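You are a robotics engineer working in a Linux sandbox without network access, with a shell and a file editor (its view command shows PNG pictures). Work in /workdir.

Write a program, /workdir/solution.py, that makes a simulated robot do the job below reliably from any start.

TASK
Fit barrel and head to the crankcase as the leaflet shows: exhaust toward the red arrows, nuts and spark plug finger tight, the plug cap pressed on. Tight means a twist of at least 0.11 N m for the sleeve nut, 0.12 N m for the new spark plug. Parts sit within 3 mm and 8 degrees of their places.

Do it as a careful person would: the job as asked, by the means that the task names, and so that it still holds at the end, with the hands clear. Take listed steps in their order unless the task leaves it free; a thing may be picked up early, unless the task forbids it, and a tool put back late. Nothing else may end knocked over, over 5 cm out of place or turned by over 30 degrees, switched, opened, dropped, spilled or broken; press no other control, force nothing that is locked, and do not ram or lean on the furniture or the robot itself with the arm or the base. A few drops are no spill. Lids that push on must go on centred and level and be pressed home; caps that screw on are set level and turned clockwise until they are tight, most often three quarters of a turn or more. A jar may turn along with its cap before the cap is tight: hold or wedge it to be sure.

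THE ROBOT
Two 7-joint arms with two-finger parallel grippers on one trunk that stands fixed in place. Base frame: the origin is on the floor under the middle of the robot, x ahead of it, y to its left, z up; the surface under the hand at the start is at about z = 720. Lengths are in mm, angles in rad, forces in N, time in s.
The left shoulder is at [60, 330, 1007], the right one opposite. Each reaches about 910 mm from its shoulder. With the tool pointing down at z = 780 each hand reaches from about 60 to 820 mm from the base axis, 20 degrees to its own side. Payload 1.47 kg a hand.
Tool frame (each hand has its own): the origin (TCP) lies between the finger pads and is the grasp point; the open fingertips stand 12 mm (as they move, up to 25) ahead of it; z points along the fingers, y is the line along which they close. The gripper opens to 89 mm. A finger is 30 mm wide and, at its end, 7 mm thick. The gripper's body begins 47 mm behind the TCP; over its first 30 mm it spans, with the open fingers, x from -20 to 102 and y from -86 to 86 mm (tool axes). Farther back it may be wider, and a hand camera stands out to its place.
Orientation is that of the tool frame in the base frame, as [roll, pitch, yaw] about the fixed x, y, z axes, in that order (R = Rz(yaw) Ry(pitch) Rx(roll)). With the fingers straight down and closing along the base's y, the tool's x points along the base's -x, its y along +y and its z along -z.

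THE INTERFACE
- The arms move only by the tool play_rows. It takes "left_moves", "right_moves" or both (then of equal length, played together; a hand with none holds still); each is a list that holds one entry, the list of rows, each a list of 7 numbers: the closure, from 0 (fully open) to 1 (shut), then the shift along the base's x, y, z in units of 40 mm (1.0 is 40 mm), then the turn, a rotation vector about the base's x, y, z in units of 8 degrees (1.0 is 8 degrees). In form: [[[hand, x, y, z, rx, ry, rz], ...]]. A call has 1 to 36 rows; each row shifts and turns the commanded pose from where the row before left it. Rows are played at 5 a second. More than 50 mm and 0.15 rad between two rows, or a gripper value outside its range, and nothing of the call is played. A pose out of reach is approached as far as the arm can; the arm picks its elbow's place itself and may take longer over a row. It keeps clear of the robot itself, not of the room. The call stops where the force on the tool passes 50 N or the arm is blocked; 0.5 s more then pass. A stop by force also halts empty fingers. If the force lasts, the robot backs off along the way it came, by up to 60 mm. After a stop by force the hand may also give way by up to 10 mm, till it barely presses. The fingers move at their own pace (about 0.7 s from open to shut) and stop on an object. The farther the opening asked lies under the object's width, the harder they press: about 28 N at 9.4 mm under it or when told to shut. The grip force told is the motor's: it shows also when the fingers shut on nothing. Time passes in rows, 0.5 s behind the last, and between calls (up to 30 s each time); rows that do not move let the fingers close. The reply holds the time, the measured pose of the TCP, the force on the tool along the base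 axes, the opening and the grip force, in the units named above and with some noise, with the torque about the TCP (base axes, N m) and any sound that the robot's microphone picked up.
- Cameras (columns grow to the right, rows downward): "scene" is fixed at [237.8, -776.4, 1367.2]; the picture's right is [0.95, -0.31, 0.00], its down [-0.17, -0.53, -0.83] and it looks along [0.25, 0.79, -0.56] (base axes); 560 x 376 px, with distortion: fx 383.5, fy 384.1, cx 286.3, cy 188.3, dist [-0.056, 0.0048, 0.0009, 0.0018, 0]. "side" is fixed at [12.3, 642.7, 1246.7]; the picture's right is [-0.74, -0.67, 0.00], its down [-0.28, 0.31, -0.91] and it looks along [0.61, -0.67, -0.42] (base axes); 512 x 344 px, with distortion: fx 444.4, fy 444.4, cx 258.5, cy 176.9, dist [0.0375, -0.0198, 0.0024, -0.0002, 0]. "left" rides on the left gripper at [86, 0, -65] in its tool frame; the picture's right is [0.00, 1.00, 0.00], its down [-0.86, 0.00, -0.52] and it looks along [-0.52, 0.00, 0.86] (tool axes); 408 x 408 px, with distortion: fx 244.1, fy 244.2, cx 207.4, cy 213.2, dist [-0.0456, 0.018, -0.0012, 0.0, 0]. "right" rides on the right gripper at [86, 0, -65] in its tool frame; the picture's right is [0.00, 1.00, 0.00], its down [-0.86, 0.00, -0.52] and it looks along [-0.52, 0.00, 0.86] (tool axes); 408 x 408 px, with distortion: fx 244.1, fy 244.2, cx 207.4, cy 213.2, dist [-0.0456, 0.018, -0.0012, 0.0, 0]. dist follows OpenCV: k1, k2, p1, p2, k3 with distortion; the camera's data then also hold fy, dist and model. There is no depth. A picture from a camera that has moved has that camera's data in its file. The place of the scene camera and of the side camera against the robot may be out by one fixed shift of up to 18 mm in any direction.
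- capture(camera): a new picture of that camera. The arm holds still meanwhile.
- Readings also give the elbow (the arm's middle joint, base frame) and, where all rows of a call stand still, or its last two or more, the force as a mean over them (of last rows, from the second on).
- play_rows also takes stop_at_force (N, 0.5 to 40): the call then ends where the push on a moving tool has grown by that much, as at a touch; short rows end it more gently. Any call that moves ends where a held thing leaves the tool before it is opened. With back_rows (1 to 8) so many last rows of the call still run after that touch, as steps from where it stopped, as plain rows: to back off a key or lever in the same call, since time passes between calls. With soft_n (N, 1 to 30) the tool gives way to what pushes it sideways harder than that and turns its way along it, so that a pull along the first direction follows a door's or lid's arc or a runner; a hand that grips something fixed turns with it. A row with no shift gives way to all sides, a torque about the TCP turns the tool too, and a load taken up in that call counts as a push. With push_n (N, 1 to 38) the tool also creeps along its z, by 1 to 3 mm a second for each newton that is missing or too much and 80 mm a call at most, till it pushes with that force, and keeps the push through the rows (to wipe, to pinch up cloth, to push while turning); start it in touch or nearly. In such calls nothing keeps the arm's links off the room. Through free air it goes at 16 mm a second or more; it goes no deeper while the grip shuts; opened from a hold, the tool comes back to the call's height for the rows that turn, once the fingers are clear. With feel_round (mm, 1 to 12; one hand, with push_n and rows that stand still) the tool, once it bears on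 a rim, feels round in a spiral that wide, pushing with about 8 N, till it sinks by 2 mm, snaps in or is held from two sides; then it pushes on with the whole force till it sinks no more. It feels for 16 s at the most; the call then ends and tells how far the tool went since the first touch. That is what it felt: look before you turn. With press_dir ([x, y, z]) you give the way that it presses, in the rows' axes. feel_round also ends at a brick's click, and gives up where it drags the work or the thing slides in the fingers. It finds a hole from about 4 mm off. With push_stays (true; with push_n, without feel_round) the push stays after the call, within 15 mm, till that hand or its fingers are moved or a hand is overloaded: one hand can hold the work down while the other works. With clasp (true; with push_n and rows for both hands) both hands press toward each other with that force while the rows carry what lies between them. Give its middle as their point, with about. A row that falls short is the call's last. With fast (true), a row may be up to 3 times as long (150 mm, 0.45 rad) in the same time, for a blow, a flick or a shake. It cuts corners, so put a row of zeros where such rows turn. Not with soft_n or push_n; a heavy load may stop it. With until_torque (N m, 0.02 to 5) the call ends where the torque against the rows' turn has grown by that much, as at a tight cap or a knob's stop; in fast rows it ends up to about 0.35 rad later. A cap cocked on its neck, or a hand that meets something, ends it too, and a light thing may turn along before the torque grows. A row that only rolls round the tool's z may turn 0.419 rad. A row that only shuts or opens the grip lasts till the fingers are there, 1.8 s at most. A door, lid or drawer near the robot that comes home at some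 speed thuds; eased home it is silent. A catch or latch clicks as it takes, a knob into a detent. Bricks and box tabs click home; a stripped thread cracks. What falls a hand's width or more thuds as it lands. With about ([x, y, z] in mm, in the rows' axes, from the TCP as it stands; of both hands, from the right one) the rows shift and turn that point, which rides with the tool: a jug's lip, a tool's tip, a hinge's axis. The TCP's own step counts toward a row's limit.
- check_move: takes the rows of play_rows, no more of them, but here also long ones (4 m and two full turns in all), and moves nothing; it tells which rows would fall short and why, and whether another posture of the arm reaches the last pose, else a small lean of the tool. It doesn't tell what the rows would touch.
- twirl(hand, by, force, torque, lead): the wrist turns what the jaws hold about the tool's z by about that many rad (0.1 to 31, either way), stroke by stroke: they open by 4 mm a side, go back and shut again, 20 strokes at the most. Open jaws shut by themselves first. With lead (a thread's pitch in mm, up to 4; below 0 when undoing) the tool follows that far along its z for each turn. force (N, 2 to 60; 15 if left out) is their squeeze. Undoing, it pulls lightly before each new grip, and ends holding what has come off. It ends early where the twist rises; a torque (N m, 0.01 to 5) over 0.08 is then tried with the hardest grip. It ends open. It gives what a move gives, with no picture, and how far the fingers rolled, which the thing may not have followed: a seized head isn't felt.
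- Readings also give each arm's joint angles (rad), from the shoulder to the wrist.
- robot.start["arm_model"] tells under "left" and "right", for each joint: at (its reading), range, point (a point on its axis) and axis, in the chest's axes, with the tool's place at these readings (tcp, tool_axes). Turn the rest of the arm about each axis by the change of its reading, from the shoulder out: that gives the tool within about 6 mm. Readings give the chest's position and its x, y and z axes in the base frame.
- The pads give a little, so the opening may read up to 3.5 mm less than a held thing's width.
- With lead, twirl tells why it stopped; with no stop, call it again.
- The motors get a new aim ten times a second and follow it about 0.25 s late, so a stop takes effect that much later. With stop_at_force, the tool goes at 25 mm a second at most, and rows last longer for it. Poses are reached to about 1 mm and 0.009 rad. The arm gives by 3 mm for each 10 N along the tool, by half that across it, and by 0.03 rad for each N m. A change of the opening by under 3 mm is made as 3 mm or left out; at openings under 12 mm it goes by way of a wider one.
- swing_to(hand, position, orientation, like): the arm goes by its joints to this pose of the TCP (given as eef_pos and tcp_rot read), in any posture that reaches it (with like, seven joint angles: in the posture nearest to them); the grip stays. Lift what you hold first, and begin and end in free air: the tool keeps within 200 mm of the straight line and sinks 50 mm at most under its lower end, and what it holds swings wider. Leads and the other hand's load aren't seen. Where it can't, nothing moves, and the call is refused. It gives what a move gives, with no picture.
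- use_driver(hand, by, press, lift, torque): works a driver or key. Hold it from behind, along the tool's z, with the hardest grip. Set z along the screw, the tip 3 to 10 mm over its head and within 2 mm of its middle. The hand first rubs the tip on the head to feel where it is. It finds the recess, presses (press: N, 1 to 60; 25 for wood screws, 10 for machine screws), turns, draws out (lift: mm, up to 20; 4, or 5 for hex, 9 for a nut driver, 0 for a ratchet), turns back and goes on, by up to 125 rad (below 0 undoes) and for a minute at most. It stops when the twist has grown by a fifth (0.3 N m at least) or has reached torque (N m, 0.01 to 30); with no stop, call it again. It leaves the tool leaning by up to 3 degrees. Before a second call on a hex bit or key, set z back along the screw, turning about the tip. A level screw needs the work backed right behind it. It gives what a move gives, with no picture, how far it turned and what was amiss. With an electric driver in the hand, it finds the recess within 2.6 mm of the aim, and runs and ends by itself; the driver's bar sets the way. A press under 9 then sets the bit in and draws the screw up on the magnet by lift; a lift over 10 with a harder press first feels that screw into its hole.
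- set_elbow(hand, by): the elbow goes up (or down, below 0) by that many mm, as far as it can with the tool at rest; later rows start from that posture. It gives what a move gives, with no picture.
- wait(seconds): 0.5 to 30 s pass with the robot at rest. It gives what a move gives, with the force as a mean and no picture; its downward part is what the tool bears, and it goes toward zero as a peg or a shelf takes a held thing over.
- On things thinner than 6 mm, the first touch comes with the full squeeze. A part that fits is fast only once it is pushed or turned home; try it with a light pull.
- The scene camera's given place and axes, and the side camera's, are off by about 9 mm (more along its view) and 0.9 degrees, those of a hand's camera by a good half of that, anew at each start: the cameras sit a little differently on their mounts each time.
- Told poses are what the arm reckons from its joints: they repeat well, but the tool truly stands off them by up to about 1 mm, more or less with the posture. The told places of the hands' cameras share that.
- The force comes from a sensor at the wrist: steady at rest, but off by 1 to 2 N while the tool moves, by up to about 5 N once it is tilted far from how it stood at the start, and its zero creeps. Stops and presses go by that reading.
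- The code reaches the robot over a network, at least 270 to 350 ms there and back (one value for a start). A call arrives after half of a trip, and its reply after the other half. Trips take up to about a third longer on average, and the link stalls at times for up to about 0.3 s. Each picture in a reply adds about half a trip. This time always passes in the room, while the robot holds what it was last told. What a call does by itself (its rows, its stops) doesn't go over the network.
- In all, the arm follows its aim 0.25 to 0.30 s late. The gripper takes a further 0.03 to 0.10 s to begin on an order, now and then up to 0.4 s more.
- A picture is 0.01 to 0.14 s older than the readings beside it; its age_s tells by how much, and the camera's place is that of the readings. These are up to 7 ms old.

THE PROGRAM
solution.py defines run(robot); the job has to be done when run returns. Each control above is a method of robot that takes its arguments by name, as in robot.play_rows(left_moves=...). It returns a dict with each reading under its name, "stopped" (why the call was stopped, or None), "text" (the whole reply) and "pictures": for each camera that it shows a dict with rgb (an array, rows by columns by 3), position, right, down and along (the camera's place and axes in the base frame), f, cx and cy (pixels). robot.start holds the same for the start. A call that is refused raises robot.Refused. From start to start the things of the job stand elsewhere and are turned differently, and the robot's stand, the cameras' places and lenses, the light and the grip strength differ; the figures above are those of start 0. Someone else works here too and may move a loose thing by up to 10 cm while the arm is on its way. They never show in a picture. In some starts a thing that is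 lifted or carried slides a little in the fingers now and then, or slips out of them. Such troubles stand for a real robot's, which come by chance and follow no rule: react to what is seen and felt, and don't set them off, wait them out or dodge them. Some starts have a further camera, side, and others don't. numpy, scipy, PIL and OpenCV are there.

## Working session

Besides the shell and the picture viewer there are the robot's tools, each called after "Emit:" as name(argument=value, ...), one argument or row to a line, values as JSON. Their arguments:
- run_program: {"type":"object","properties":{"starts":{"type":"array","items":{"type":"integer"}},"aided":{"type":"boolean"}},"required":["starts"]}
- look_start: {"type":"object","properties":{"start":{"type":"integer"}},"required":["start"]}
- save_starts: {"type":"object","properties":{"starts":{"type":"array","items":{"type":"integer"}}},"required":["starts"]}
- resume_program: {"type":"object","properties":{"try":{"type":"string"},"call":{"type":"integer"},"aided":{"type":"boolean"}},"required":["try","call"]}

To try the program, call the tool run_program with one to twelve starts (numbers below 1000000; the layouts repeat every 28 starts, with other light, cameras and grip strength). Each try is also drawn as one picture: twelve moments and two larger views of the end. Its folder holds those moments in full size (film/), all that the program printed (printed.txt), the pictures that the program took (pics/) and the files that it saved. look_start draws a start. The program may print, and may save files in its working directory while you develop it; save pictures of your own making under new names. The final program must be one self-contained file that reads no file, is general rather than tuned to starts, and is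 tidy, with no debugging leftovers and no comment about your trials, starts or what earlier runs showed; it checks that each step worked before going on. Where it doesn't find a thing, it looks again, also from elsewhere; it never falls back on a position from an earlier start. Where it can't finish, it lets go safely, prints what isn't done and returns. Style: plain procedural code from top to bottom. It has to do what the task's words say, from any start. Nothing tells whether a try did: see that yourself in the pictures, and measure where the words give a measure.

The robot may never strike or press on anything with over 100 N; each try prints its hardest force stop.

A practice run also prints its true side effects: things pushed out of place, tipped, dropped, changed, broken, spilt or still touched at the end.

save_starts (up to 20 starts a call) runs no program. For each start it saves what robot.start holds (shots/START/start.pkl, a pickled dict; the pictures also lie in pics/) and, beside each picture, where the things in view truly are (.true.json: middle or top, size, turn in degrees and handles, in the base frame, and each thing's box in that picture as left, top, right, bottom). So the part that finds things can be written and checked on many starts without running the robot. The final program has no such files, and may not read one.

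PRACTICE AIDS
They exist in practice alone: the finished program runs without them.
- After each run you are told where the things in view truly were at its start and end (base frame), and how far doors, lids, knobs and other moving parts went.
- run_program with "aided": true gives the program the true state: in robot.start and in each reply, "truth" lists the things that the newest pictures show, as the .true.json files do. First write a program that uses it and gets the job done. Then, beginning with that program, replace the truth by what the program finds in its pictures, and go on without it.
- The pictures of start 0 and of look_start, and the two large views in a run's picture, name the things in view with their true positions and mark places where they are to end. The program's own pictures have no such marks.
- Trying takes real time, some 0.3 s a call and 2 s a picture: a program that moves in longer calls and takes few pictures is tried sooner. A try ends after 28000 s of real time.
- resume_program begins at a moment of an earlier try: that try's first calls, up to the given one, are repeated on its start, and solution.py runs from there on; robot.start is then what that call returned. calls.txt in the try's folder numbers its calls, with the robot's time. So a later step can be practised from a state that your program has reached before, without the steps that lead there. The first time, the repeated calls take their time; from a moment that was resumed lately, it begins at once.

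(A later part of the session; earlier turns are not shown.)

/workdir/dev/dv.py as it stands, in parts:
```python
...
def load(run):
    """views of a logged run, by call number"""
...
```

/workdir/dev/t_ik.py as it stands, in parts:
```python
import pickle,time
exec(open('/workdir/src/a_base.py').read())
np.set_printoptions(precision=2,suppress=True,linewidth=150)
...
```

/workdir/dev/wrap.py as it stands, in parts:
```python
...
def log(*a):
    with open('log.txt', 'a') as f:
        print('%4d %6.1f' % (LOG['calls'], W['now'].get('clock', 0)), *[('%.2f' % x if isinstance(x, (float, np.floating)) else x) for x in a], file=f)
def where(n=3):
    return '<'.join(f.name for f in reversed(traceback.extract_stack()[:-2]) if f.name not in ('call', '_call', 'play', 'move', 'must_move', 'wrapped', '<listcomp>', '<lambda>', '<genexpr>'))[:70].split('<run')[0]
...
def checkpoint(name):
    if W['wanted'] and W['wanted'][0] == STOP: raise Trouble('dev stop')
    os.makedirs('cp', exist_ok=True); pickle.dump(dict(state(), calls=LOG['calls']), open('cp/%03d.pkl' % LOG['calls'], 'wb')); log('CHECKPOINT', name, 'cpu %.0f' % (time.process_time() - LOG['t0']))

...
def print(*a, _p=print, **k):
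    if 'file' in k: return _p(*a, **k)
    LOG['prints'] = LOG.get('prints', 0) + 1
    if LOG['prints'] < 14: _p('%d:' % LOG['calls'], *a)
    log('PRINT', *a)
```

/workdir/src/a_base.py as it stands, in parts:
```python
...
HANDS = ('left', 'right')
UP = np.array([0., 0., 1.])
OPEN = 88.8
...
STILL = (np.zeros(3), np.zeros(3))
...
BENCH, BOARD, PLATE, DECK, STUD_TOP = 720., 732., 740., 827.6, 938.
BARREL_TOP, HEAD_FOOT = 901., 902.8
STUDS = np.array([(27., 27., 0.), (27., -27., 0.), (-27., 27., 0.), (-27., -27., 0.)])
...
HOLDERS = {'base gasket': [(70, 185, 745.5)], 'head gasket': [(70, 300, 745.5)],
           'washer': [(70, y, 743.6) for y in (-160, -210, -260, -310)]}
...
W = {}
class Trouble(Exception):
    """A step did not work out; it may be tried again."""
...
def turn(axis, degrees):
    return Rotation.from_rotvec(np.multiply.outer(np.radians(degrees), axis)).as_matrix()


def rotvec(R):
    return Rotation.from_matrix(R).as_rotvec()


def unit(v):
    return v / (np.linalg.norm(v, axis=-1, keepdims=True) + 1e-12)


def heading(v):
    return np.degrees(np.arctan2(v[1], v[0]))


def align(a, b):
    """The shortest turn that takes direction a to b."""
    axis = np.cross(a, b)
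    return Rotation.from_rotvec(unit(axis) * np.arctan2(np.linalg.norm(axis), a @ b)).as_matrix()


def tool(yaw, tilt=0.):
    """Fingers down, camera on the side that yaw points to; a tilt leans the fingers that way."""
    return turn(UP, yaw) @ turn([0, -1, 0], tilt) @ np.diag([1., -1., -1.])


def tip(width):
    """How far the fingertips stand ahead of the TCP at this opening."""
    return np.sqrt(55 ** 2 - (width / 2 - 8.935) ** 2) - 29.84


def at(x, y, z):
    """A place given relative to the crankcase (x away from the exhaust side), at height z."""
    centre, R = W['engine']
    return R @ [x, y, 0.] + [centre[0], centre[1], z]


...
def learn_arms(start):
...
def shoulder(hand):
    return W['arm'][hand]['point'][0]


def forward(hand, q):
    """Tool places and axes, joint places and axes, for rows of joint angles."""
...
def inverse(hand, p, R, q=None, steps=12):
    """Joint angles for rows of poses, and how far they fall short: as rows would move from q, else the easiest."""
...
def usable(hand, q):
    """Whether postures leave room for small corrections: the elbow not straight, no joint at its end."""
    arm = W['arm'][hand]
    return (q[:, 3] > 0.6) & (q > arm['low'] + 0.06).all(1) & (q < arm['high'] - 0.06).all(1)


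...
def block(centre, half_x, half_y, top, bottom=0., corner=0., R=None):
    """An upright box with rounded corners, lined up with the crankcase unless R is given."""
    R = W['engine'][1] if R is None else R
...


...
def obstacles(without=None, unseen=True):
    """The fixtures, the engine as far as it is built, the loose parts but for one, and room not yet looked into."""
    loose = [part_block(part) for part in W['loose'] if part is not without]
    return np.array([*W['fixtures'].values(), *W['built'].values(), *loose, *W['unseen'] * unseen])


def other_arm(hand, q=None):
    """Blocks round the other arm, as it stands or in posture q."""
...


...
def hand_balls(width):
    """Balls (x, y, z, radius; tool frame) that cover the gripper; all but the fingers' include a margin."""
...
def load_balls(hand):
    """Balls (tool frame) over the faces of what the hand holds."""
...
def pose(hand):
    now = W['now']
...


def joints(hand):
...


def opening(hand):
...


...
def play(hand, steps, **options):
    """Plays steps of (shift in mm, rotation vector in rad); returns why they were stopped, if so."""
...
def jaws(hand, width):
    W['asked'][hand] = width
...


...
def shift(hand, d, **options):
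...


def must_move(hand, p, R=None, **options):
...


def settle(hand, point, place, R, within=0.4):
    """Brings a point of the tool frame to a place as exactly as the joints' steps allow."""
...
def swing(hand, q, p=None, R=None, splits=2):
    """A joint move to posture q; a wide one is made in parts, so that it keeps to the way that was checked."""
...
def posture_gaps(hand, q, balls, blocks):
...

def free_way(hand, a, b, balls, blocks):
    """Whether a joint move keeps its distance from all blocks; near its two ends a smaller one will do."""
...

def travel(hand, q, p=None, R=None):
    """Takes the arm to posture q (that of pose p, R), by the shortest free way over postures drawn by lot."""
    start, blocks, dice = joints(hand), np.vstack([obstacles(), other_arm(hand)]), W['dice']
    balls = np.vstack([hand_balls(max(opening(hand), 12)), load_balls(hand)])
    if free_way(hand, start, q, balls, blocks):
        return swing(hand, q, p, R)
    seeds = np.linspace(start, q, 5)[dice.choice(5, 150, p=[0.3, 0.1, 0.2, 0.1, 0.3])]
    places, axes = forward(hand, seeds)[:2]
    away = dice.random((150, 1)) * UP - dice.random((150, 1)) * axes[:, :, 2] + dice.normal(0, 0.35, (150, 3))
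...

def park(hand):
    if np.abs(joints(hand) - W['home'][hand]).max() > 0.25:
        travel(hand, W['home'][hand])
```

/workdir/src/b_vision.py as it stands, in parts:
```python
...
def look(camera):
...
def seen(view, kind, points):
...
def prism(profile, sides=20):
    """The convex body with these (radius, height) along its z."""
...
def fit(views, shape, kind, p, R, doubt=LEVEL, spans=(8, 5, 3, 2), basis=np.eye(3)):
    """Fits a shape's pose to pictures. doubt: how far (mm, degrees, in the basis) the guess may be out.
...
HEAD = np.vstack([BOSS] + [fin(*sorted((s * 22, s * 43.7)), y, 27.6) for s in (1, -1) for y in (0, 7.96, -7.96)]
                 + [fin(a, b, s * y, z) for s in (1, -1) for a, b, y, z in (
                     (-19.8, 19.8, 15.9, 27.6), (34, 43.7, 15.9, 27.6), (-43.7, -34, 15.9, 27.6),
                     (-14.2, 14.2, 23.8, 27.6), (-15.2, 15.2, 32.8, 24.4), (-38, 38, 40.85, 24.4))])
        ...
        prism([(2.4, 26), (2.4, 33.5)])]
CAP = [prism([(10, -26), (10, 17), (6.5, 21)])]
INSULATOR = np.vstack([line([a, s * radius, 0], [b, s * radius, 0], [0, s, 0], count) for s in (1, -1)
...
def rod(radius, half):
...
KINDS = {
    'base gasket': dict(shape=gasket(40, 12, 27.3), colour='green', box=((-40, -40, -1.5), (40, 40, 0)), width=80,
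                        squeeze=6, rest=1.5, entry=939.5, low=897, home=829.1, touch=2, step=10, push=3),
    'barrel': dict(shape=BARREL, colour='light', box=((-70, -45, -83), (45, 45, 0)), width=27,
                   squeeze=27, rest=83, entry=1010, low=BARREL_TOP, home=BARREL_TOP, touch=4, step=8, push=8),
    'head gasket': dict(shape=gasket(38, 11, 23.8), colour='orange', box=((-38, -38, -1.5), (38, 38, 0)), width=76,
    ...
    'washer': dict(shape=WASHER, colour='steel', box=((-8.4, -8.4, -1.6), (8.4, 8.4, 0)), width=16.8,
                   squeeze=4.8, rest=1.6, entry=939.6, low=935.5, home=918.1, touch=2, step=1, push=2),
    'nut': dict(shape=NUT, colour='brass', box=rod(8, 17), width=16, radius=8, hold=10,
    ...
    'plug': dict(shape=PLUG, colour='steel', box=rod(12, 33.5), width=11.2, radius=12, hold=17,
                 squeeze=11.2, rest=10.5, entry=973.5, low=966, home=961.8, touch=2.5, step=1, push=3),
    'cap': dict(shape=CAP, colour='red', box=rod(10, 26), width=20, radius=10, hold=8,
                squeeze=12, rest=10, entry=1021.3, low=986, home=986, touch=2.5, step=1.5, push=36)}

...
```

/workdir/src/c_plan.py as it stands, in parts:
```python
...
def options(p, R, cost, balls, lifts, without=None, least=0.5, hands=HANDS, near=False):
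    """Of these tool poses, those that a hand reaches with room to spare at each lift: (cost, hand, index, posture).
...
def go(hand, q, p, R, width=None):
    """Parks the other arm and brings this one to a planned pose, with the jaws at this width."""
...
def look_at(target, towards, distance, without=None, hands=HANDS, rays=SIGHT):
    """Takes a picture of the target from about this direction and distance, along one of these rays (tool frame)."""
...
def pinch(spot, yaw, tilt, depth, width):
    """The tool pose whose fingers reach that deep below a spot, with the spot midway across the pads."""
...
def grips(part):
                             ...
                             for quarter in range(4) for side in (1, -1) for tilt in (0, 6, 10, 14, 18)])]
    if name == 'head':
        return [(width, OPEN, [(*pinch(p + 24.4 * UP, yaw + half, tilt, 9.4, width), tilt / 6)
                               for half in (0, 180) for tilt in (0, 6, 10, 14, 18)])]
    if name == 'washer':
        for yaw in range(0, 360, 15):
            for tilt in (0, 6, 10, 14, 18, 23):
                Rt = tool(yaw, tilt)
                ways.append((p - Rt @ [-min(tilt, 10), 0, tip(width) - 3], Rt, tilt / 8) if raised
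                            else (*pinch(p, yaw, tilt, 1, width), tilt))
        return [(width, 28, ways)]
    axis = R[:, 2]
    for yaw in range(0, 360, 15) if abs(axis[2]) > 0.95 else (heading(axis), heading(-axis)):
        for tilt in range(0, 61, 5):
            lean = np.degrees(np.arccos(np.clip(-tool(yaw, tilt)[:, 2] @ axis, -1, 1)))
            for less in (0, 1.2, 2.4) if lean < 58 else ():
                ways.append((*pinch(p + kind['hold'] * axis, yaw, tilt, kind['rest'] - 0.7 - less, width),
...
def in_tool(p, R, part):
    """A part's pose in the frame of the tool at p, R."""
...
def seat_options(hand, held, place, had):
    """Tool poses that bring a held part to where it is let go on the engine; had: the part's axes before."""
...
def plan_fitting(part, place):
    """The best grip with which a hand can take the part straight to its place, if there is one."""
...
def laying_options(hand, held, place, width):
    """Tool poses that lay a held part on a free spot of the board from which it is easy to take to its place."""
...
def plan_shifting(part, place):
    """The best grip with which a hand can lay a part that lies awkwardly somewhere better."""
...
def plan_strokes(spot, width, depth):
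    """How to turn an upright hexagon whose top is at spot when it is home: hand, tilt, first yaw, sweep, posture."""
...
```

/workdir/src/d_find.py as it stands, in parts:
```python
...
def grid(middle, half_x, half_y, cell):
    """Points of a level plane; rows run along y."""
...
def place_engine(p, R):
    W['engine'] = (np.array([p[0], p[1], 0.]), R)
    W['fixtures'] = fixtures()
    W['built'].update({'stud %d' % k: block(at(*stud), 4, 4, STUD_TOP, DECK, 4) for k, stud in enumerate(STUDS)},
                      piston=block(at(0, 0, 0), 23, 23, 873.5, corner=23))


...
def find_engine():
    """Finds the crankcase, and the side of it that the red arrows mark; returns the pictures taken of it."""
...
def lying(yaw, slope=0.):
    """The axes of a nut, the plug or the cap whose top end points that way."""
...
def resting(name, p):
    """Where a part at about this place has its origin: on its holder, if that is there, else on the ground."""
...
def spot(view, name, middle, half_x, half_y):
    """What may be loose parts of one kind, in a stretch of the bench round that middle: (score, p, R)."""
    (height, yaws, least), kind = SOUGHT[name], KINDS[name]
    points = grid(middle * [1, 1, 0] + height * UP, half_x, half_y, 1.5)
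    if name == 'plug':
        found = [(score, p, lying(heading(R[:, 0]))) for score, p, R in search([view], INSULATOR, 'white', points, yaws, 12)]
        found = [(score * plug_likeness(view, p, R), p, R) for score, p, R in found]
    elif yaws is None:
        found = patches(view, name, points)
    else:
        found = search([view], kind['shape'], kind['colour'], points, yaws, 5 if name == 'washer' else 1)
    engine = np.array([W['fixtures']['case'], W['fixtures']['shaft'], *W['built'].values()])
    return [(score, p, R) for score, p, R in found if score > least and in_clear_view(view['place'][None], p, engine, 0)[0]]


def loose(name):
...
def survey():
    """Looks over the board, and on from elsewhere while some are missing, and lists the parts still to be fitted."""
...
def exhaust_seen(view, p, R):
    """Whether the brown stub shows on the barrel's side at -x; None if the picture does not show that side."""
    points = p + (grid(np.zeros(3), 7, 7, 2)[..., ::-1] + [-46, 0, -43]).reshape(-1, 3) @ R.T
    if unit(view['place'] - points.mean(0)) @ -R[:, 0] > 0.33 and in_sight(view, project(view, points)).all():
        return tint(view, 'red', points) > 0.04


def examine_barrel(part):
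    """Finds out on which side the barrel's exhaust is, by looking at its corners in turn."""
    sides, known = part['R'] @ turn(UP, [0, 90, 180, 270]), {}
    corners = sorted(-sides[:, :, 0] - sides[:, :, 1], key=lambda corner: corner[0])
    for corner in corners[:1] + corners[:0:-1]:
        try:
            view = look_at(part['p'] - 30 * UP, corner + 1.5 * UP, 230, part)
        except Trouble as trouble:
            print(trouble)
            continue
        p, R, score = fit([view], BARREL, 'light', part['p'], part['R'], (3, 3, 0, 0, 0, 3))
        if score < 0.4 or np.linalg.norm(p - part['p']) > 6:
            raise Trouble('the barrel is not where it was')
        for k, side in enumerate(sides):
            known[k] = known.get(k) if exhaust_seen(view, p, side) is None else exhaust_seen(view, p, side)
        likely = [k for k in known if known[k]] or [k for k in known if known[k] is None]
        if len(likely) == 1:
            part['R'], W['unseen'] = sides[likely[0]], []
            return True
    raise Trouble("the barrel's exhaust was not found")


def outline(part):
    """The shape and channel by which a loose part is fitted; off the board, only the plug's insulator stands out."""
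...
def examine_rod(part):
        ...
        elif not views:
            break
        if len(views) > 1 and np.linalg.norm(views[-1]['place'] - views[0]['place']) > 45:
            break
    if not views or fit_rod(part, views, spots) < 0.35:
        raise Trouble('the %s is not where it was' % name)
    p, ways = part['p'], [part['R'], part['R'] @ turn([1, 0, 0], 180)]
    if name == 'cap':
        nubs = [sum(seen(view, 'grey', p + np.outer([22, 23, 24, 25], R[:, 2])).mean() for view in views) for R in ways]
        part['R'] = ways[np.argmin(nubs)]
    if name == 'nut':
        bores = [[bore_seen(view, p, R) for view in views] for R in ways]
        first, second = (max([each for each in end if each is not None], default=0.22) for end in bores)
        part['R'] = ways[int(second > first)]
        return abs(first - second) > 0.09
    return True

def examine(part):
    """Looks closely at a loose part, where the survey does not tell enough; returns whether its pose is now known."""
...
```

View /tmp/a.png

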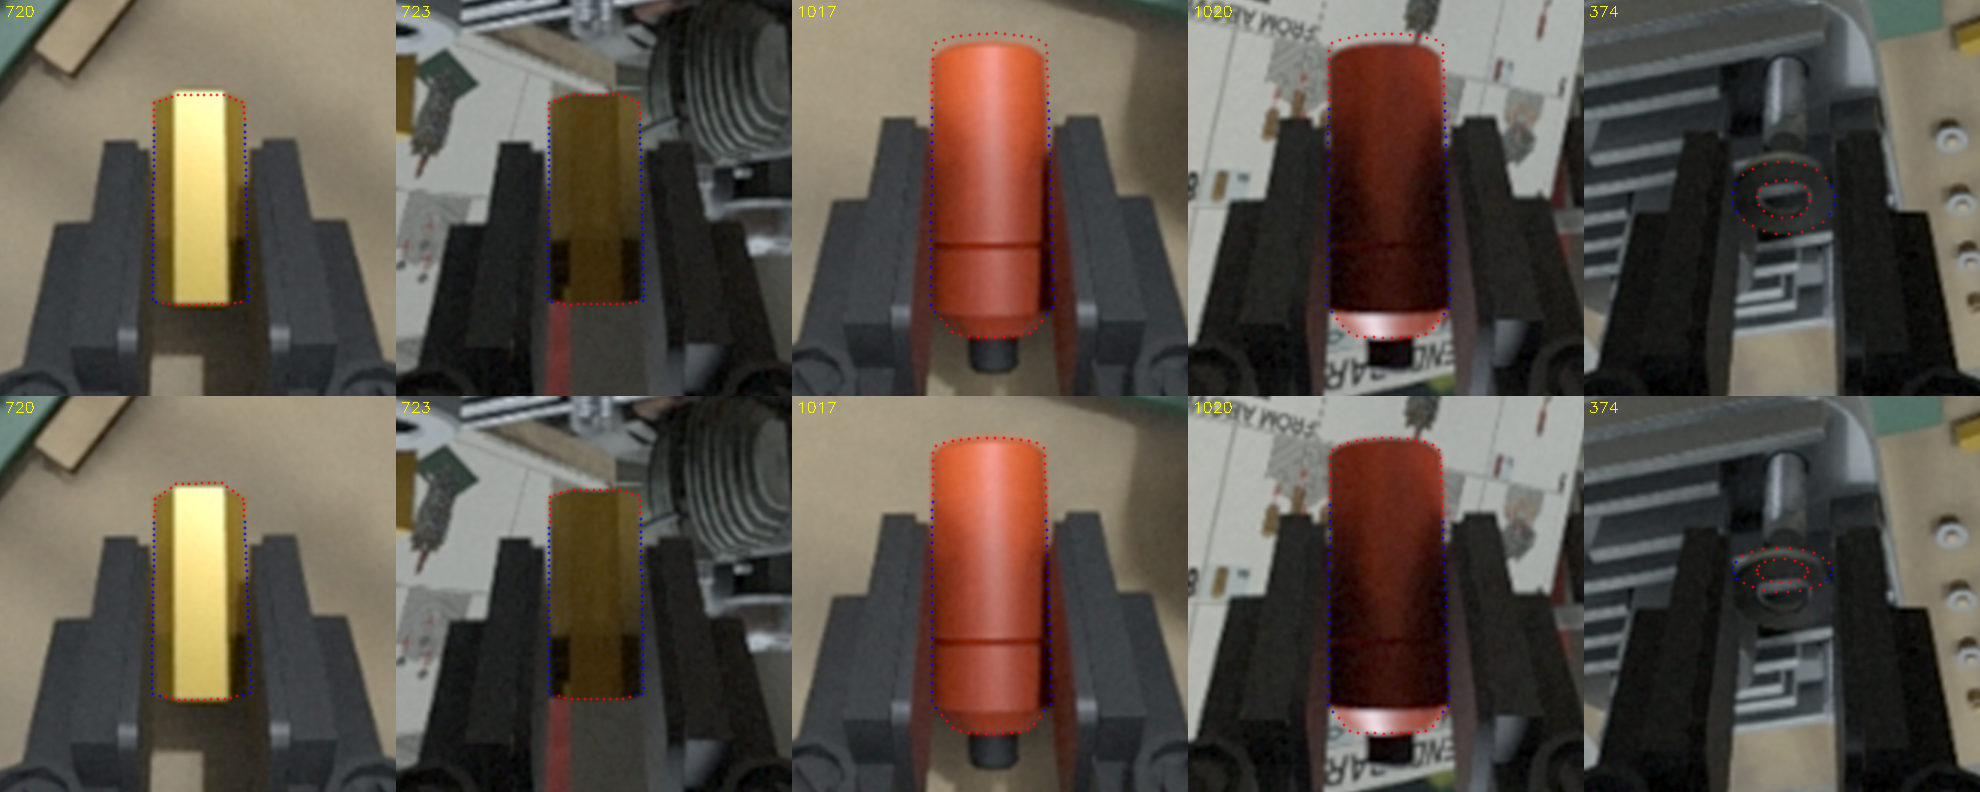

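```bash
cd /workdir && cp -r src /tmp/src_024 && python - <<'E'
import re
def sub(f,a,b,n=1):
    s=open(f).read(); assert s.count(a)>=1,(f,a); open(f,'w').write(s.replace(a,b) if n==0 else s.replace(a,b,n))
A,B,C,D='src/a_base.py','src/b_vision.py','src/c_plan.py','src/d_find.py'
sub(A,"""    return np.array([*W['fixtures'].values(), *W['built'].values(), *loose, *W['unseen'] * unseen])""",
"""    return np.array([*W['fixtures'].values(), *sum(W['built'].values(), []), *loose, *W['unseen'] * unseen])""")
s=open(A).read()
i=s.index('def travel(');j=s.index('def park(')
s=s[:i]+'''def headroom(hand, q, balls, blocks):
    """How far straight up from posture q the hand has the most room for a swing, and the posture there."""
    lifts = np.arange(0., 81, 8)
    p, R = forward(hand, np.tile(q, (len(lifts), 1)))[:2]
    above, short = inverse(hand, p + np.outer(lifts, UP), R, q)
    gap = posture_gaps(hand, above, balls, blocks)
    open_way = np.cumprod((lifts == 0) | (short < 0.5) & usable(hand, above) & (gap > min(gap[0] - 1, 3)))
    best = np.argmax(np.where(open_way, np.minimum(gap, 22) - lifts / 50, -np.inf))
    return lifts[best], above[best]


def find_way(hand, start, goal, balls, blocks):
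    """The stops of the shortest free way between two postures, over postures drawn by lot; None if there is none."""
    dice = W['dice']
    seeds = np.linspace(start, goal, 5)[dice.choice(5, 150, p=[0.3, 0.1, 0.2, 0.1, 0.3])]
    places, axes = forward(hand, seeds)[:2]
    away = dice.random((150, 1)) * UP - dice.random((150, 1)) * axes[:, :, 2] + dice.normal(0, 0.35, (150, 3))
    places += unit(away) * dice.uniform(4, 17, (150, 1)) ** 2
    places[:, 2] = np.minimum(places[:, 2], 1170)
    stops = np.vstack([W['home'][hand], inverse(hand, places, axes, seeds, 15)[0]])
    stops = np.vstack([start, goal, stops[usable(hand, stops) & (posture_gaps(hand, stops, balls, blocks) > 8)]])
    lengths, checked = np.abs(stops[:, None] - stops).max(2) + 0.7, set()
    while len(checked) < 400:
        before, way = dijkstra(lengths, indices=1, return_predecessors=True)[1], [0]
        if before[0] < 0:
            break
        while way[-1] != 1:
            way.append(before[way[-1]])
        for a, b in sorted(set(zip(way, way[1:])) - checked, key=min):
            checked |= {(a, b)}
            if not free_way(hand, stops[a], stops[b], balls, blocks):
                lengths[a, b] = lengths[b, a] = np.inf
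                break
        else:
            return stops[way[1:-1]]
    return None


def travel(hand, q, p=None, R=None):
    """Takes the arm to posture q (that of pose p, R); it leaves and enters tight places straight up and down."""
    blocks = np.vstack([obstacles(), other_arm(hand)])
    balls = np.vstack([hand_balls(max(opening(hand), 12)), load_balls(hand)])
    if free_way(hand, joints(hand), q, balls, blocks):
        return swing(hand, q, p, R)
    lift, _ = headroom(hand, joints(hand), balls, blocks)
    drop, above = (0, q) if p is None else headroom(hand, q, balls, blocks)
    if lift:
        must_move(hand, pose(hand)[0] + lift * UP, step=15)
    for _ in range(3):
        stops = find_way(hand, joints(hand), above, balls, blocks)
        if stops is not None:
            for stop in stops:
                swing(hand, stop)
            swing(hand, above, None if p is None else p + drop * UP, R)
            return must_move(hand, p, R, step=15) if drop else None
    raise Trouble('no free way for the %s arm' % hand)


'''+s[j:]
open(A,'w').write(s)

sub(B,"CAP = [prism([(10, -26), (10, 17), (6.5, 21)])]","CAP = [prism([(9.6, -22.9), (10, -21.5), (10, 19), (6.5, 22.9)])]")
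sub(B,"""    'cap': dict(shape=CAP, colour='red', box=rod(10, 26), width=20, radius=10, hold=8,
                squeeze=12, rest=10, entry=1021.3, low=986, home=986, touch=2.5, step=1.5, push=36)}""",
"""    'cap': dict(shape=CAP, colour='red', box=rod(10, 25.5), width=20, radius=10, hold=9,
                squeeze=12, rest=10, entry=1018.2, low=991, home=988, touch=2.5, step=2, push=7)}""")
sub(B,"entry=973.5, low=966,","entry=973.5, low=967.5,")
sub(B,"entry=939.6, low=935.5,","entry=939.6, low=936.2,")
sub(C,"tip(width) - 3], Rt, tilt / 8)","tip(width) - 4.5], Rt, tilt / 8)")
sub(D,"""    W['built'].update({'stud %d' % k: block(at(*stud), 4, 4, STUD_TOP, DECK, 4) for k, stud in enumerate(STUDS)},
                      piston=block(at(0, 0, 0), 23, 23, 873.5, corner=23))""",
"""    W['built']['studs'] = [block(at(*stud), 4, 4, STUD_TOP, DECK, 4) for stud in STUDS]
    W['built']['piston'] = [block(at(0, 0, 0), 23, 23, 873.5, corner=23)]""")
sub(D,"W['fixtures']['shaft'], *W['built'].values()])","W['fixtures']['shaft'], *sum(W['built'].values(), [])])")
sub(D,"@ -R[:, 0] > 0.33 and","@ -R[:, 0] > 0.17 and")
sub(D,"corner + 1.5 * UP, 230, part)","corner + 1.35 * UP, 230, part)")
sub(D,"np.outer([22, 23, 24, 25], R[:, 2])","np.outer([24.5, 25.5, 26.5], R[:, 2])")
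E
cat > src/e_hand.py <<'E'


# ---------------------------------------------------------------- handling

def felt(hand):
    """The force on the tool; a mean, where the last call gave one."""
    return np.array(W['now'].get(hand + '_mean force', W['now'][hand + '_contact_force']), float)


def gripping(hand):
    return opening(hand) > W['asked'][hand] + 1.5 and W['now'][hand + '_grip_force'] > 8


def check_grip():
    if not gripping(W['held']['hand']):
        raise Trouble('the %s slipped out of the fingers' % W['held']['kind'])


def slide(hand, distance, step, limit):
    """Lowers the hand in steps, giving way sideways, till it is that far down or is held up; returns the way left."""
    play(hand, [STILL] * 2)
    zero, left, give = felt(hand), distance, np.zeros(3)
    bottom = pose(hand)[0][2] - distance
    for _ in range(int(2 * distance / step) + 12):
        if left < 0.5:
            break
        length = min(step, left)
        rows = int(np.ceil(length / 2))
        guard = dict(stop_at_force=limit + 2) if rows > 1 else {}
        stopped = play(hand, [((give - length * UP) / rows, np.zeros(3))] * rows + [STILL] * 2, **guard)
        before, left, push = left, pose(hand)[0][2] - bottom, felt(hand) - zero
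        if W['held']:
            check_grip()
        if before - left < 1 if stopped else push[2] > limit:
            break
        give = 0.12 * push * [1, 1, 0] * (np.hypot(*push[:2]) > 1.2 and not stopped)
    return left


def take(part, grip):
    """Takes a loose part with a planned grip, put right by a last look, and lifts it."""
    hand, name, kind = grip['hand'], part['kind'], KINDS[part['kind']]
    go(hand, grip['q'], grip['p'] + grip['rise'] * UP, grip['R'], grip['opening'])
    p, R, score = fit([look(hand)], *outline(part), part['p'], part['R'], (4, 4, 0, 0, 0, 6 * (name != 'washer')))
    turned = R @ part['R'].T
    if score < 0.35 or np.linalg.norm(p - part['p']) > 6 or np.linalg.norm(rotvec(turned)) > 0.2:
        raise Trouble('the %s is not where it was' % name)
    goal, Rg = p + turned @ (grip['p'] - part['p']), turned @ grip['R']
    part.update(p=p, R=R)
    settle(hand, np.zeros(3), goal + (grip['rise'] - 6) * UP, Rg, 0.6)
    left = slide(hand, pose(hand)[0][2] - goal[2], 30, 6)
    if left < 2.5:
        jaws(hand, max(grip['width'] - kind['squeeze'], 0))
    if left >= 2.5 or not gripping(hand) or ('rough' not in grip and abs(opening(hand) - grip['width']) > 4):
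        jaws(hand, grip['opening'])
        shift(hand, grip['rise'] * UP)
        raise Trouble('the fingers did not get hold of the %s' % name)
    missed = Rg.T @ (pose(hand)[0] - goal) * [1, 0, 1]
    W['held'] = dict(in_tool(goal + Rg @ missed, Rg, part), hand=hand, had=part['R'])
    W['loose'] = [each for each in W['loose'] if each is not part]
    must_move(hand, goal + grip['rise'] * UP, step=8)
    check_grip()


def load_pose():
    """The place and axes of the held part."""
    held = W['held']
    p, R = pose(held['hand'])
    return p + R @ held['p'], R @ held['R']


def measure_load(in_doubt=False):
    """Measures how the part sits in the fingers; that it has slid there must show clearly, unless it is suspected."""
    check_grip()
    held = W['held']
    hand, kind = held['hand'], KINDS[held['kind']]
    view, (p, R), (tcp, Rt) = look(hand), load_pose(), pose(hand)
    ray, pads = unit(p - view['place']), tcp + 18 * Rt[:, 2]
    across = unit(np.cross(Rt[:, 1], ray))
    basis = np.array([across, np.cross(ray, across), ray]).T
    firm = fit([view], kind['shape'], kind['colour'], p, R, (1, 0.5, 0.25, 0.5, 1, 0.5), (5, 3, 2, 2), basis)
    slid = max((fit([view], kind['shape'], kind['colour'], pads + swung @ (p - pads) + far * Rt[:, 2], swung @ R,
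                    (5, 0.7, 3, 0.7, 7, 0.7), (9, 5, 3, 2, 2), basis)
                for far in (-4, 0, 4, 9) for swung in turn(Rt[:, 1], [0, -10, 10])), key=lambda each: each[2])
    plain = kind['width'] > 25 or (in_doubt and 'radius' in kind)
    p, R, score = slid if slid[2] > (firm[2] + 0.08 if plain else 1.4 * firm[2] + 0.15) else firm
    if score > (0.3 if kind['width'] > 25 or 'radius' in kind else 0.6):
        held.update(in_tool(tcp, Rt, dict(held, p=p, R=R)))
    return view


def let_go(lift):
    hand = W['held']['hand']
    jaws(hand, min(opening(hand) + 9, OPEN))
    W['held'] = None
    shift(hand, lift * UP, step=10)


def lay_down(place):
    """Lays the held part on a free spot of the board."""
    held = W['held']
    hand, name = held['hand'], held['kind']
    for option in laying_options(hand, held, place, opening(hand))[:1]:
        travel(hand, option['q'], option['p'], option['R'])
        slide(hand, 29, 30, 4)
        p, R = load_pose()
        W['loose'].insert(0, dict(kind=name, p=resting(name, p), R=lying(heading(R[:, 2])) if 'radius' in KINDS[name] else R))
        return let_go(30)
    raise Trouble('no room to lay the %s down' % name)


def fetch(name, place):
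    """Takes a part of this kind so that it can be fitted; one that lies awkwardly is first laid somewhere better."""
    for shifts in range(4):
        if not loose(name):
            raise Trouble('no %s was found' % name)
        part = loose(name)[W['dice'].integers(len(loose(name))) if W['shuffle'] > 1 and not shifts else 0]
        grip = plan_fitting(part, place) if examine(part) else None
        if grip:
            return take(part, grip)
        take(part, dict(plan_shifting(part, place), rough=True))
        lay_down(place)
    raise Trouble('the %s could not be laid so as to fit it' % name)


def upright(hand):
    """The tool's axes, turned so that the held part is upright and, if it is square, in line with the studs."""
    axes = load_pose()[1]
    R = align(axes[:, 2], UP)
    if KINDS[W['held']['kind']]['width'] > 25:
        R = turn(UP, 45 - (heading(W['engine'][1].T @ R @ axes[:, 0]) + 45) % 90) @ R
    return R @ pose(hand)[1]


def feel_on(place):
    """Tries the held part at the likeliest spot round its place, then at the next likeliest, until it goes on."""
    held = W['held']
    hand, kind, misses = held['hand'], KINDS[held['kind']], []
    for k in range(18):
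        if k % 6 == 0:
            view, aim = measure_load(k > 0), place * [1, 1, 0] + (kind['entry'] + 2.5) * UP
            if 'head' not in W['wanted']:
                p, _, score = fit([view], HEAD, 'light', at(0, 0, HEAD_FOOT), W['exhaust'], (1, 1, 0, 0, 0, 0), (3, 2, 2))
                aim += (p - at(0, 0, HEAD_FOOT)) * np.clip(score / 0.5, 0, 1)
            spots, R = grid(aim, 4.2, 4.2, 0.3).reshape(-1, 3), upright(hand)
        chance = np.exp(-np.linalg.norm(spots - aim, axis=1) ** 2 / 5)
        for miss, push in misses:
            away = (spots - miss) * [1, 1, 0]
            chance *= (1 - 0.93 * np.exp(-(np.linalg.norm(away, axis=1) / 1.2) ** 4)) * (1 + 0.5 * np.tanh(away @ push))
        settle(hand, held['p'], spots[chance.argmax()], turn(UP, W['dice'].normal(0, 0.4 * (k > 5))) @ R)
        zero = felt(hand)
        if slide(hand, 6, 0.8, kind['touch']) < 1:
            return
        misses.append((load_pose()[0], (felt(hand) - zero) / 2))
        shift(hand, (aim[2] + 1 - load_pose()[0][2]) * UP)
    raise Trouble('the %s did not go on' % held['kind'])


def press(hand, most):
    """Presses down, harder step by step, till a snap is heard or the force is that high; then eases off."""
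    play(hand, [STILL] * 2)
    zero = felt(hand)
    for _ in range(40):
        stopped = play(hand, [(-0.8 * UP, np.zeros(3)), STILL, STILL])
        W['snapped'] = 'snap' in W['now'].get('heard', '')
        if W['snapped'] or stopped or (felt(hand) - zero)[2] > most:
            break
    if W['snapped']:
        shift(hand, -1.5 * UP)
    for _ in range(6):
        if (felt(hand) - zero)[2] > 4:
            shift(hand, (felt(hand) - zero)[2] / 5 * UP, step=3)


def put_on(place):
    """Brings the held part over its place, feels for the way on and slides it down."""
    held = W['held']
    hand, name, kind = held['hand'], held['kind'], KINDS[held['kind']]
    measure_load()
    seats = seat_options(hand, held, place, held['had'])
    if not seats:
        raise Trouble('the %s cannot be fitted in this grip' % name)
    travel(hand, seats[0]['q'], seats[0]['p'], seats[0]['R'])
    feel_on(place)
    for _ in range(3):
        slide(hand, load_pose()[0][2] - kind['low'] + 3 * (kind['low'] == kind['home']), kind['step'], kind['push'])
        measure_load()
        if load_pose()[0][2] < kind['low'] + 3:
            return
    raise Trouble('the %s did not slide down' % name)


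def press_cap(place):
    """Presses on the cap's top with the shut fingers, for a cap that takes more than a grip on its sides can give."""
    poses = [(*pinch(place * [1, 1, 0] + 1022 * UP, yaw, tilt, 0, 0), tilt / 8)
             for yaw in range(0, 360, 20) for tilt in (0, 10, 20, 30)]
    p, R, cost = map(np.array, zip(*poses))
    for _, hand, k, q in options(p, R, cost, hand_balls(0), [6, 20], least=0)[:1]:
        go(hand, q, p[k] + 20 * UP, R[k], 0)
        settle(hand, np.zeros(3), p[k] + 5 * UP, R[k], 0.6)
        slide(hand, 12, 1.5, 2)
        press(hand, 43)
        shift(hand, 25 * UP, step=10)
    if not W['snapped']:
        raise Trouble('the cap did not snap on')


def twist(hand, place):
    """The torque on the tool about the upright axis through a place."""
    return W['now'][hand + '_wrist_torque'][2] + np.cross(pose(hand)[0] - place, felt(hand))[2] / 1000


def screw_in(name, place):
    """Turns a nut or the plug clockwise, stroke by stroke, until it is tight."""
    top, width, depth, pitch = THREADS[name]
    spot, wide, own = place * [1, 1, 0] + top * UP, 1.155 * width + 7, W['built'][len(W['wanted'])]
    hexagon = own.pop(0)
    try:
        hand, tilt, first, sweep, q = plan_strokes(spot, width, depth)
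    finally:
        own.insert(0, hexagon)

    def grip_pose(turned):
        return pinch(spot + pitch * (sweep - turned) / 360 * UP, first - turned, tilt, depth, width)

    def arc(start, end, **guard):
        """Lets the jaws move, then turns the hand round the part; an open hand is first put back on the arc."""
        count = int(np.ceil(abs(end - start) / (8.4 if tilt else 23.7)))
        p, R = map(np.array, zip(pose(hand), *map(grip_pose, np.linspace(start, end, count + 1))))
        rows = list(zip(np.diff(p, axis=0), rotvec(R[1:] @ R[:-1].transpose(0, 2, 1))))
        rows[0] = tuple(0.7 * part for part in rows[0]) if not gripping(hand) else STILL
        return play(hand, [STILL] + rows + [STILL] * 2, **guard)

    p, R = grip_pose(0)
    go(hand, q, p + 30 * UP, R, wide)
    settle(hand, np.zeros(3), p + 24 * UP, R, 0.6)
    if slide(hand, pose(hand)[0][2] - p[2], 30, 5) > 2:
        raise Trouble('the fingers did not get round the %s' % name)
    turned, skewed, enough = 0, False, FINGER_TIGHT
    for _ in range(14 * 360 // sweep):
        zero, pull, creeps = twist(hand, spot), felt(hand), 3 * skewed
        W['asked'][hand] = width - 12
        while turned < sweep - 1 or (creeps and turned < sweep + 16):
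            stopped = arc(turned, turned + 3) if creeps else arc(turned, sweep, until_torque=0.13)
            if not gripping(hand):
                raise Trouble('the %s is not in the fingers' % name)
            turned = (first - heading(pose(hand)[1][:, 0]) + 60) % 360 - 60
            torque, skewed = twist(hand, spot) - zero, opening(hand) > 1.05 * width
            if creeps and torque > enough:
                jaws(hand, wide)
                return shift(hand, 30 * UP, step=10)
            creeps = max(creeps - 1, 2 * bool(stopped), torque > 0.05 or skewed)
        enough = max(enough - 0.01 * skewed, FINGER_TIGHT - 0.04)
        spot += 0.08 * (felt(hand) - pull) * [1, 1, 0]
        start = (turned + 30 * (opening(hand) > 1.09 * width) + 5) % 60 - 5
        W['asked'][hand] = wide
        arc(turned, start)
        turned = start
    raise Trouble('the %s did not get tight' % name)


# Of each threaded part: the height of its hexagon's top when home, its width, how deep it is gripped, its pitch.
THREADS = {'nut': (952.4, 14, 10.5, 1.25), 'plug': (957, 21, 9, 1.25)}
FINGER_TIGHT = 0.19
GRIP_PRESS = 22
E
cat > src/y_main.py <<'E'


# ------------------------------------------------------------------ the job

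def begin(robot):
    W.clear()
    W.update(robot=robot, now=robot.start, dice=np.random.default_rng(0), shuffle=0., busy=None, held=None, loose=[],
             unseen=[], leaflet=None, built={}, mount={}, wood={}, asked=dict.fromkeys(HANDS, OPEN), snapped=False,
             wanted=['base gasket', 'barrel', 'head gasket', 'head'] + ['washer'] * 4 + ['nut'] * 4 + ['plug', 'cap'],
             fixtures={'bench': block([0, 0], 2000, 2000, 950, R=np.eye(3)),
                       'beyond': block([1100, 0], 500, 2000, 1200, R=np.eye(3))})
    learn_arms(robot.start)
    W['home'] = {hand: inverse(hand, shoulder(hand)[None] * [1, 1.7, 1] + [190, 0, 90],
                               tool(40 * np.sign(shoulder(hand)[1]))[None])[0][0] for hand in HANDS}


def room_taken(name, place, proud):
    """The blocks round a part on the engine; a round one may stand proud of its final height."""
    if name == 'barrel':
        return [block(place, 45, 45, BARREL_TOP, corner=16), block(place - 57 * W['exhaust'][:, 0], 14, 14, 873, 843)]
    if name == 'head':
        return [block(place, 45, 45, 930.6, corner=10), block(place, 13.7, 13.7, 940.2, corner=13.7)]
    pieces = {'nut': [(8, 952.5)], 'plug': [(12, 957.2), (6, 995.5)], 'cap': [(10, 1016)]}.get(name, [])
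    return [block(place, radius, radius, top + proud, corner=radius) for radius, top in pieces]


def washer_seen(view, home):
    """Whether a washer's rim shows round a stud, on the side toward the head's corner."""
    out = turn(UP, heading(home - at(0, 0, 0)) + np.arange(-75, 76, 7.5))[:, :, 0]
    spokes, rims = np.arange(7, 12.6, 0.25)[:, None, None] * out, []
    for middle in grid(home, 2.4, 2.4, 0.4).reshape(-1, 3):
        shade = np.log(seen(view, 'grey', middle + spokes) + 8)
        fall = np.median(shade[:-4] - shade[4:], axis=1)
        rims.append(fall[3:5].max() - np.median(fall))
    return max(rims) > 0.12


def shows_in_place(name, place):
    """Looks at a part on the engine, from up to three sides, till it is seen to be home."""
    kind = KINDS[name]
    home, round_one = place * [1, 1, 0] + kind['home'] * UP, 'radius' in kind
    for yaw in np.add([0, 50, -50], 12 * W['shuffle']):
        if name == 'washer':
            outward = turn(UP, yaw / 2) @ unit(place - at(0, 0, 0))
            if washer_seen(look_at(home + 25 * UP, UP + 0.3 * outward, 130), home):
                return True
            continue
        towards = UP - (1.2 if round_one else 0.9 if name == 'barrel' else 0.4) * turn(UP, yaw) @ W['exhaust'][:, 0]
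        view = look_at(home * [1, 1, 0] + max(home[2] + 30 * round_one, STUD_TOP + 8) * UP, towards, 150)
        doubt = (0.3, 0.3, 6, 0, 0, 20 * (name != 'cap')) if round_one else (2, 2, 2, 0, 0, 2)
        p, R, score = max((fit([view], kind['shape'], kind['colour'], home + rise * UP, W['exhaust'] @ turn(UP, spin), doubt)
                           for rise in (0, 7) for spin in (0, 20, 40)[:3 if name in THREADS else 1]),
                          key=lambda each: each[2])
        if score > 0.33 and abs(p[2] - home[2]) < (6 if name.endswith('gasket') else 3):
            if name == 'barrel' and not exhaust_seen(view, p, R):
                continue
            if name == 'head':
                W['engine'] = (p * [1, 1, 0], W['engine'][1])
            return True
    return False


def install(name, place):
    """Fits one part and checks it; what an earlier attempt got done is not done again."""
    kind, step = KINDS[name], len(W['wanted'])
    if step not in W['built']:
        if not W['held']:
            fetch(name, place)
        put_on(place)
        W['built'][step] = room_taken(name, place, 9 if name in THREADS else 2)
        if name == 'cap':
            press(W['held']['hand'], GRIP_PRESS)
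        let_go(kind['entry'] - kind['low'] + 14)
    if name in THREADS:
        screw_in(name, place)
    if name == 'cap' and not W['snapped']:
        press_cap(place)
    if not shows_in_place(name, place):
        raise Trouble('the %s does not show in its place' % name)
    W['built'][step] = room_taken(name, place, 0)


def get_clear():
    """Opens a hand that grips something fixed, and lifts it till it and its load are clear of things."""
    hand = W['busy']
    play(hand, [STILL] * 3)
    if W['held'] and (not gripping(hand) or len(W['wanted']) in W['built']):
        W['held'] = None
    if not W['held'] and gripping(hand):
        jaws(hand, min(opening(hand) + 9, OPEN))
    for _ in range(6):
        if W['held'] and np.linalg.norm((load_pose()[0] - at(0, 0, 0))[:2]) < 50:
            rise = KINDS[W['held']['kind']]['entry'] + 14 - load_pose()[0][2]
            if rise > 2:
                shift(hand, rise * UP, step=5, stop_at_force=12)


def recover(name, place):
    """After a trouble: frees the hand, lays down what it can take again, and looks at the loose parts anew."""
    get_clear()
    if W['held'] and name not in HOLDERS:
        lay_down(place)
    if not W['held']:
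        survey()
        if len(loose(name)) >= W['wanted'].count(name):
            W['built'].pop(len(W['wanted']), None)


def do_job():
    while W['wanted']:
        name = W['wanted'][0]
        place = at(*STUDS[4 - W['wanted'].count(name)]) if name in ('washer', 'nut') else at(0, 0, 0)
        for attempt in range(7):
            try:
                W['shuffle'] = float(attempt)
                if attempt:
                    recover(name, place)
                install(name, place)
                break
            except Trouble as trouble:
                print(trouble)
        else:
            raise Trouble('the %s could not be fitted' % name)
        W['wanted'].pop(0)
        checkpoint(name)


def finish():
    """Lays down what is still held, and takes both arms out of the way."""
    try:
        if W['held']:
            get_clear()
        if W['held']:
            lay_down(at(0, 0, 0))
    except Trouble as trouble:
        print(trouble)
    for hand in sorted(HANDS, key=lambda hand: hand != W['busy']):
        try:
            park(hand)
        except Trouble as trouble:
            print(trouble)


def run(robot):
    begin(robot)
    try:
        find_engine()
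        survey()
        checkpoint('survey')
        do_job()
    except Trouble as trouble:
        print('Stopped: %s. Not done: %s.' % (trouble, ', '.join(W['wanted'])))
    finish()
E
python -c "
import json,glob
f=glob.glob('/workdir/shots/0/**/*scene.true.json',recursive=True)[0];d=json.load(open(f));print(str(d)[:700])"
```

```text
{'time_s': 0.0, 'things': [{'name': 'base gasket', 'centre': [613.0, 160.0, 745.0], 'size': [80.0, 80.0, 2.0], 'yaw': -90.0, 'tilt': 0, 'foot_top_z': [744.0, 745.0], 'box': [292, 165, 323, 179]}, {'name': 'cylinder barrel', 'centre': [404.0, 154.0, 773.0], 'size': [90.0, 115.0, 83.0], 'yaw': -66.0, 'tilt': 0, 'foot_top_z': [732.0, 815.0], 'box': [222, 154, 264, 194]}, {'name': 'head gasket', 'centre': [613.0, 275.0, 745.0], 'size': [76.0, 76.0, 2.0], 'yaw': -90.0, 'tilt': 0, 'foot_top_z': [744.0, 745.0], 'box': [282, 149, 310, 163]}, {'name': 'finned head', 'centre': [493.0, 290.0, 751.0], 'size': [90.0, 90.0, 38.0], 'yaw': -90.0, 'tilt': 0, 'foot_top_z': [732.0, 770.0], 'box': [245, 149, 27
```

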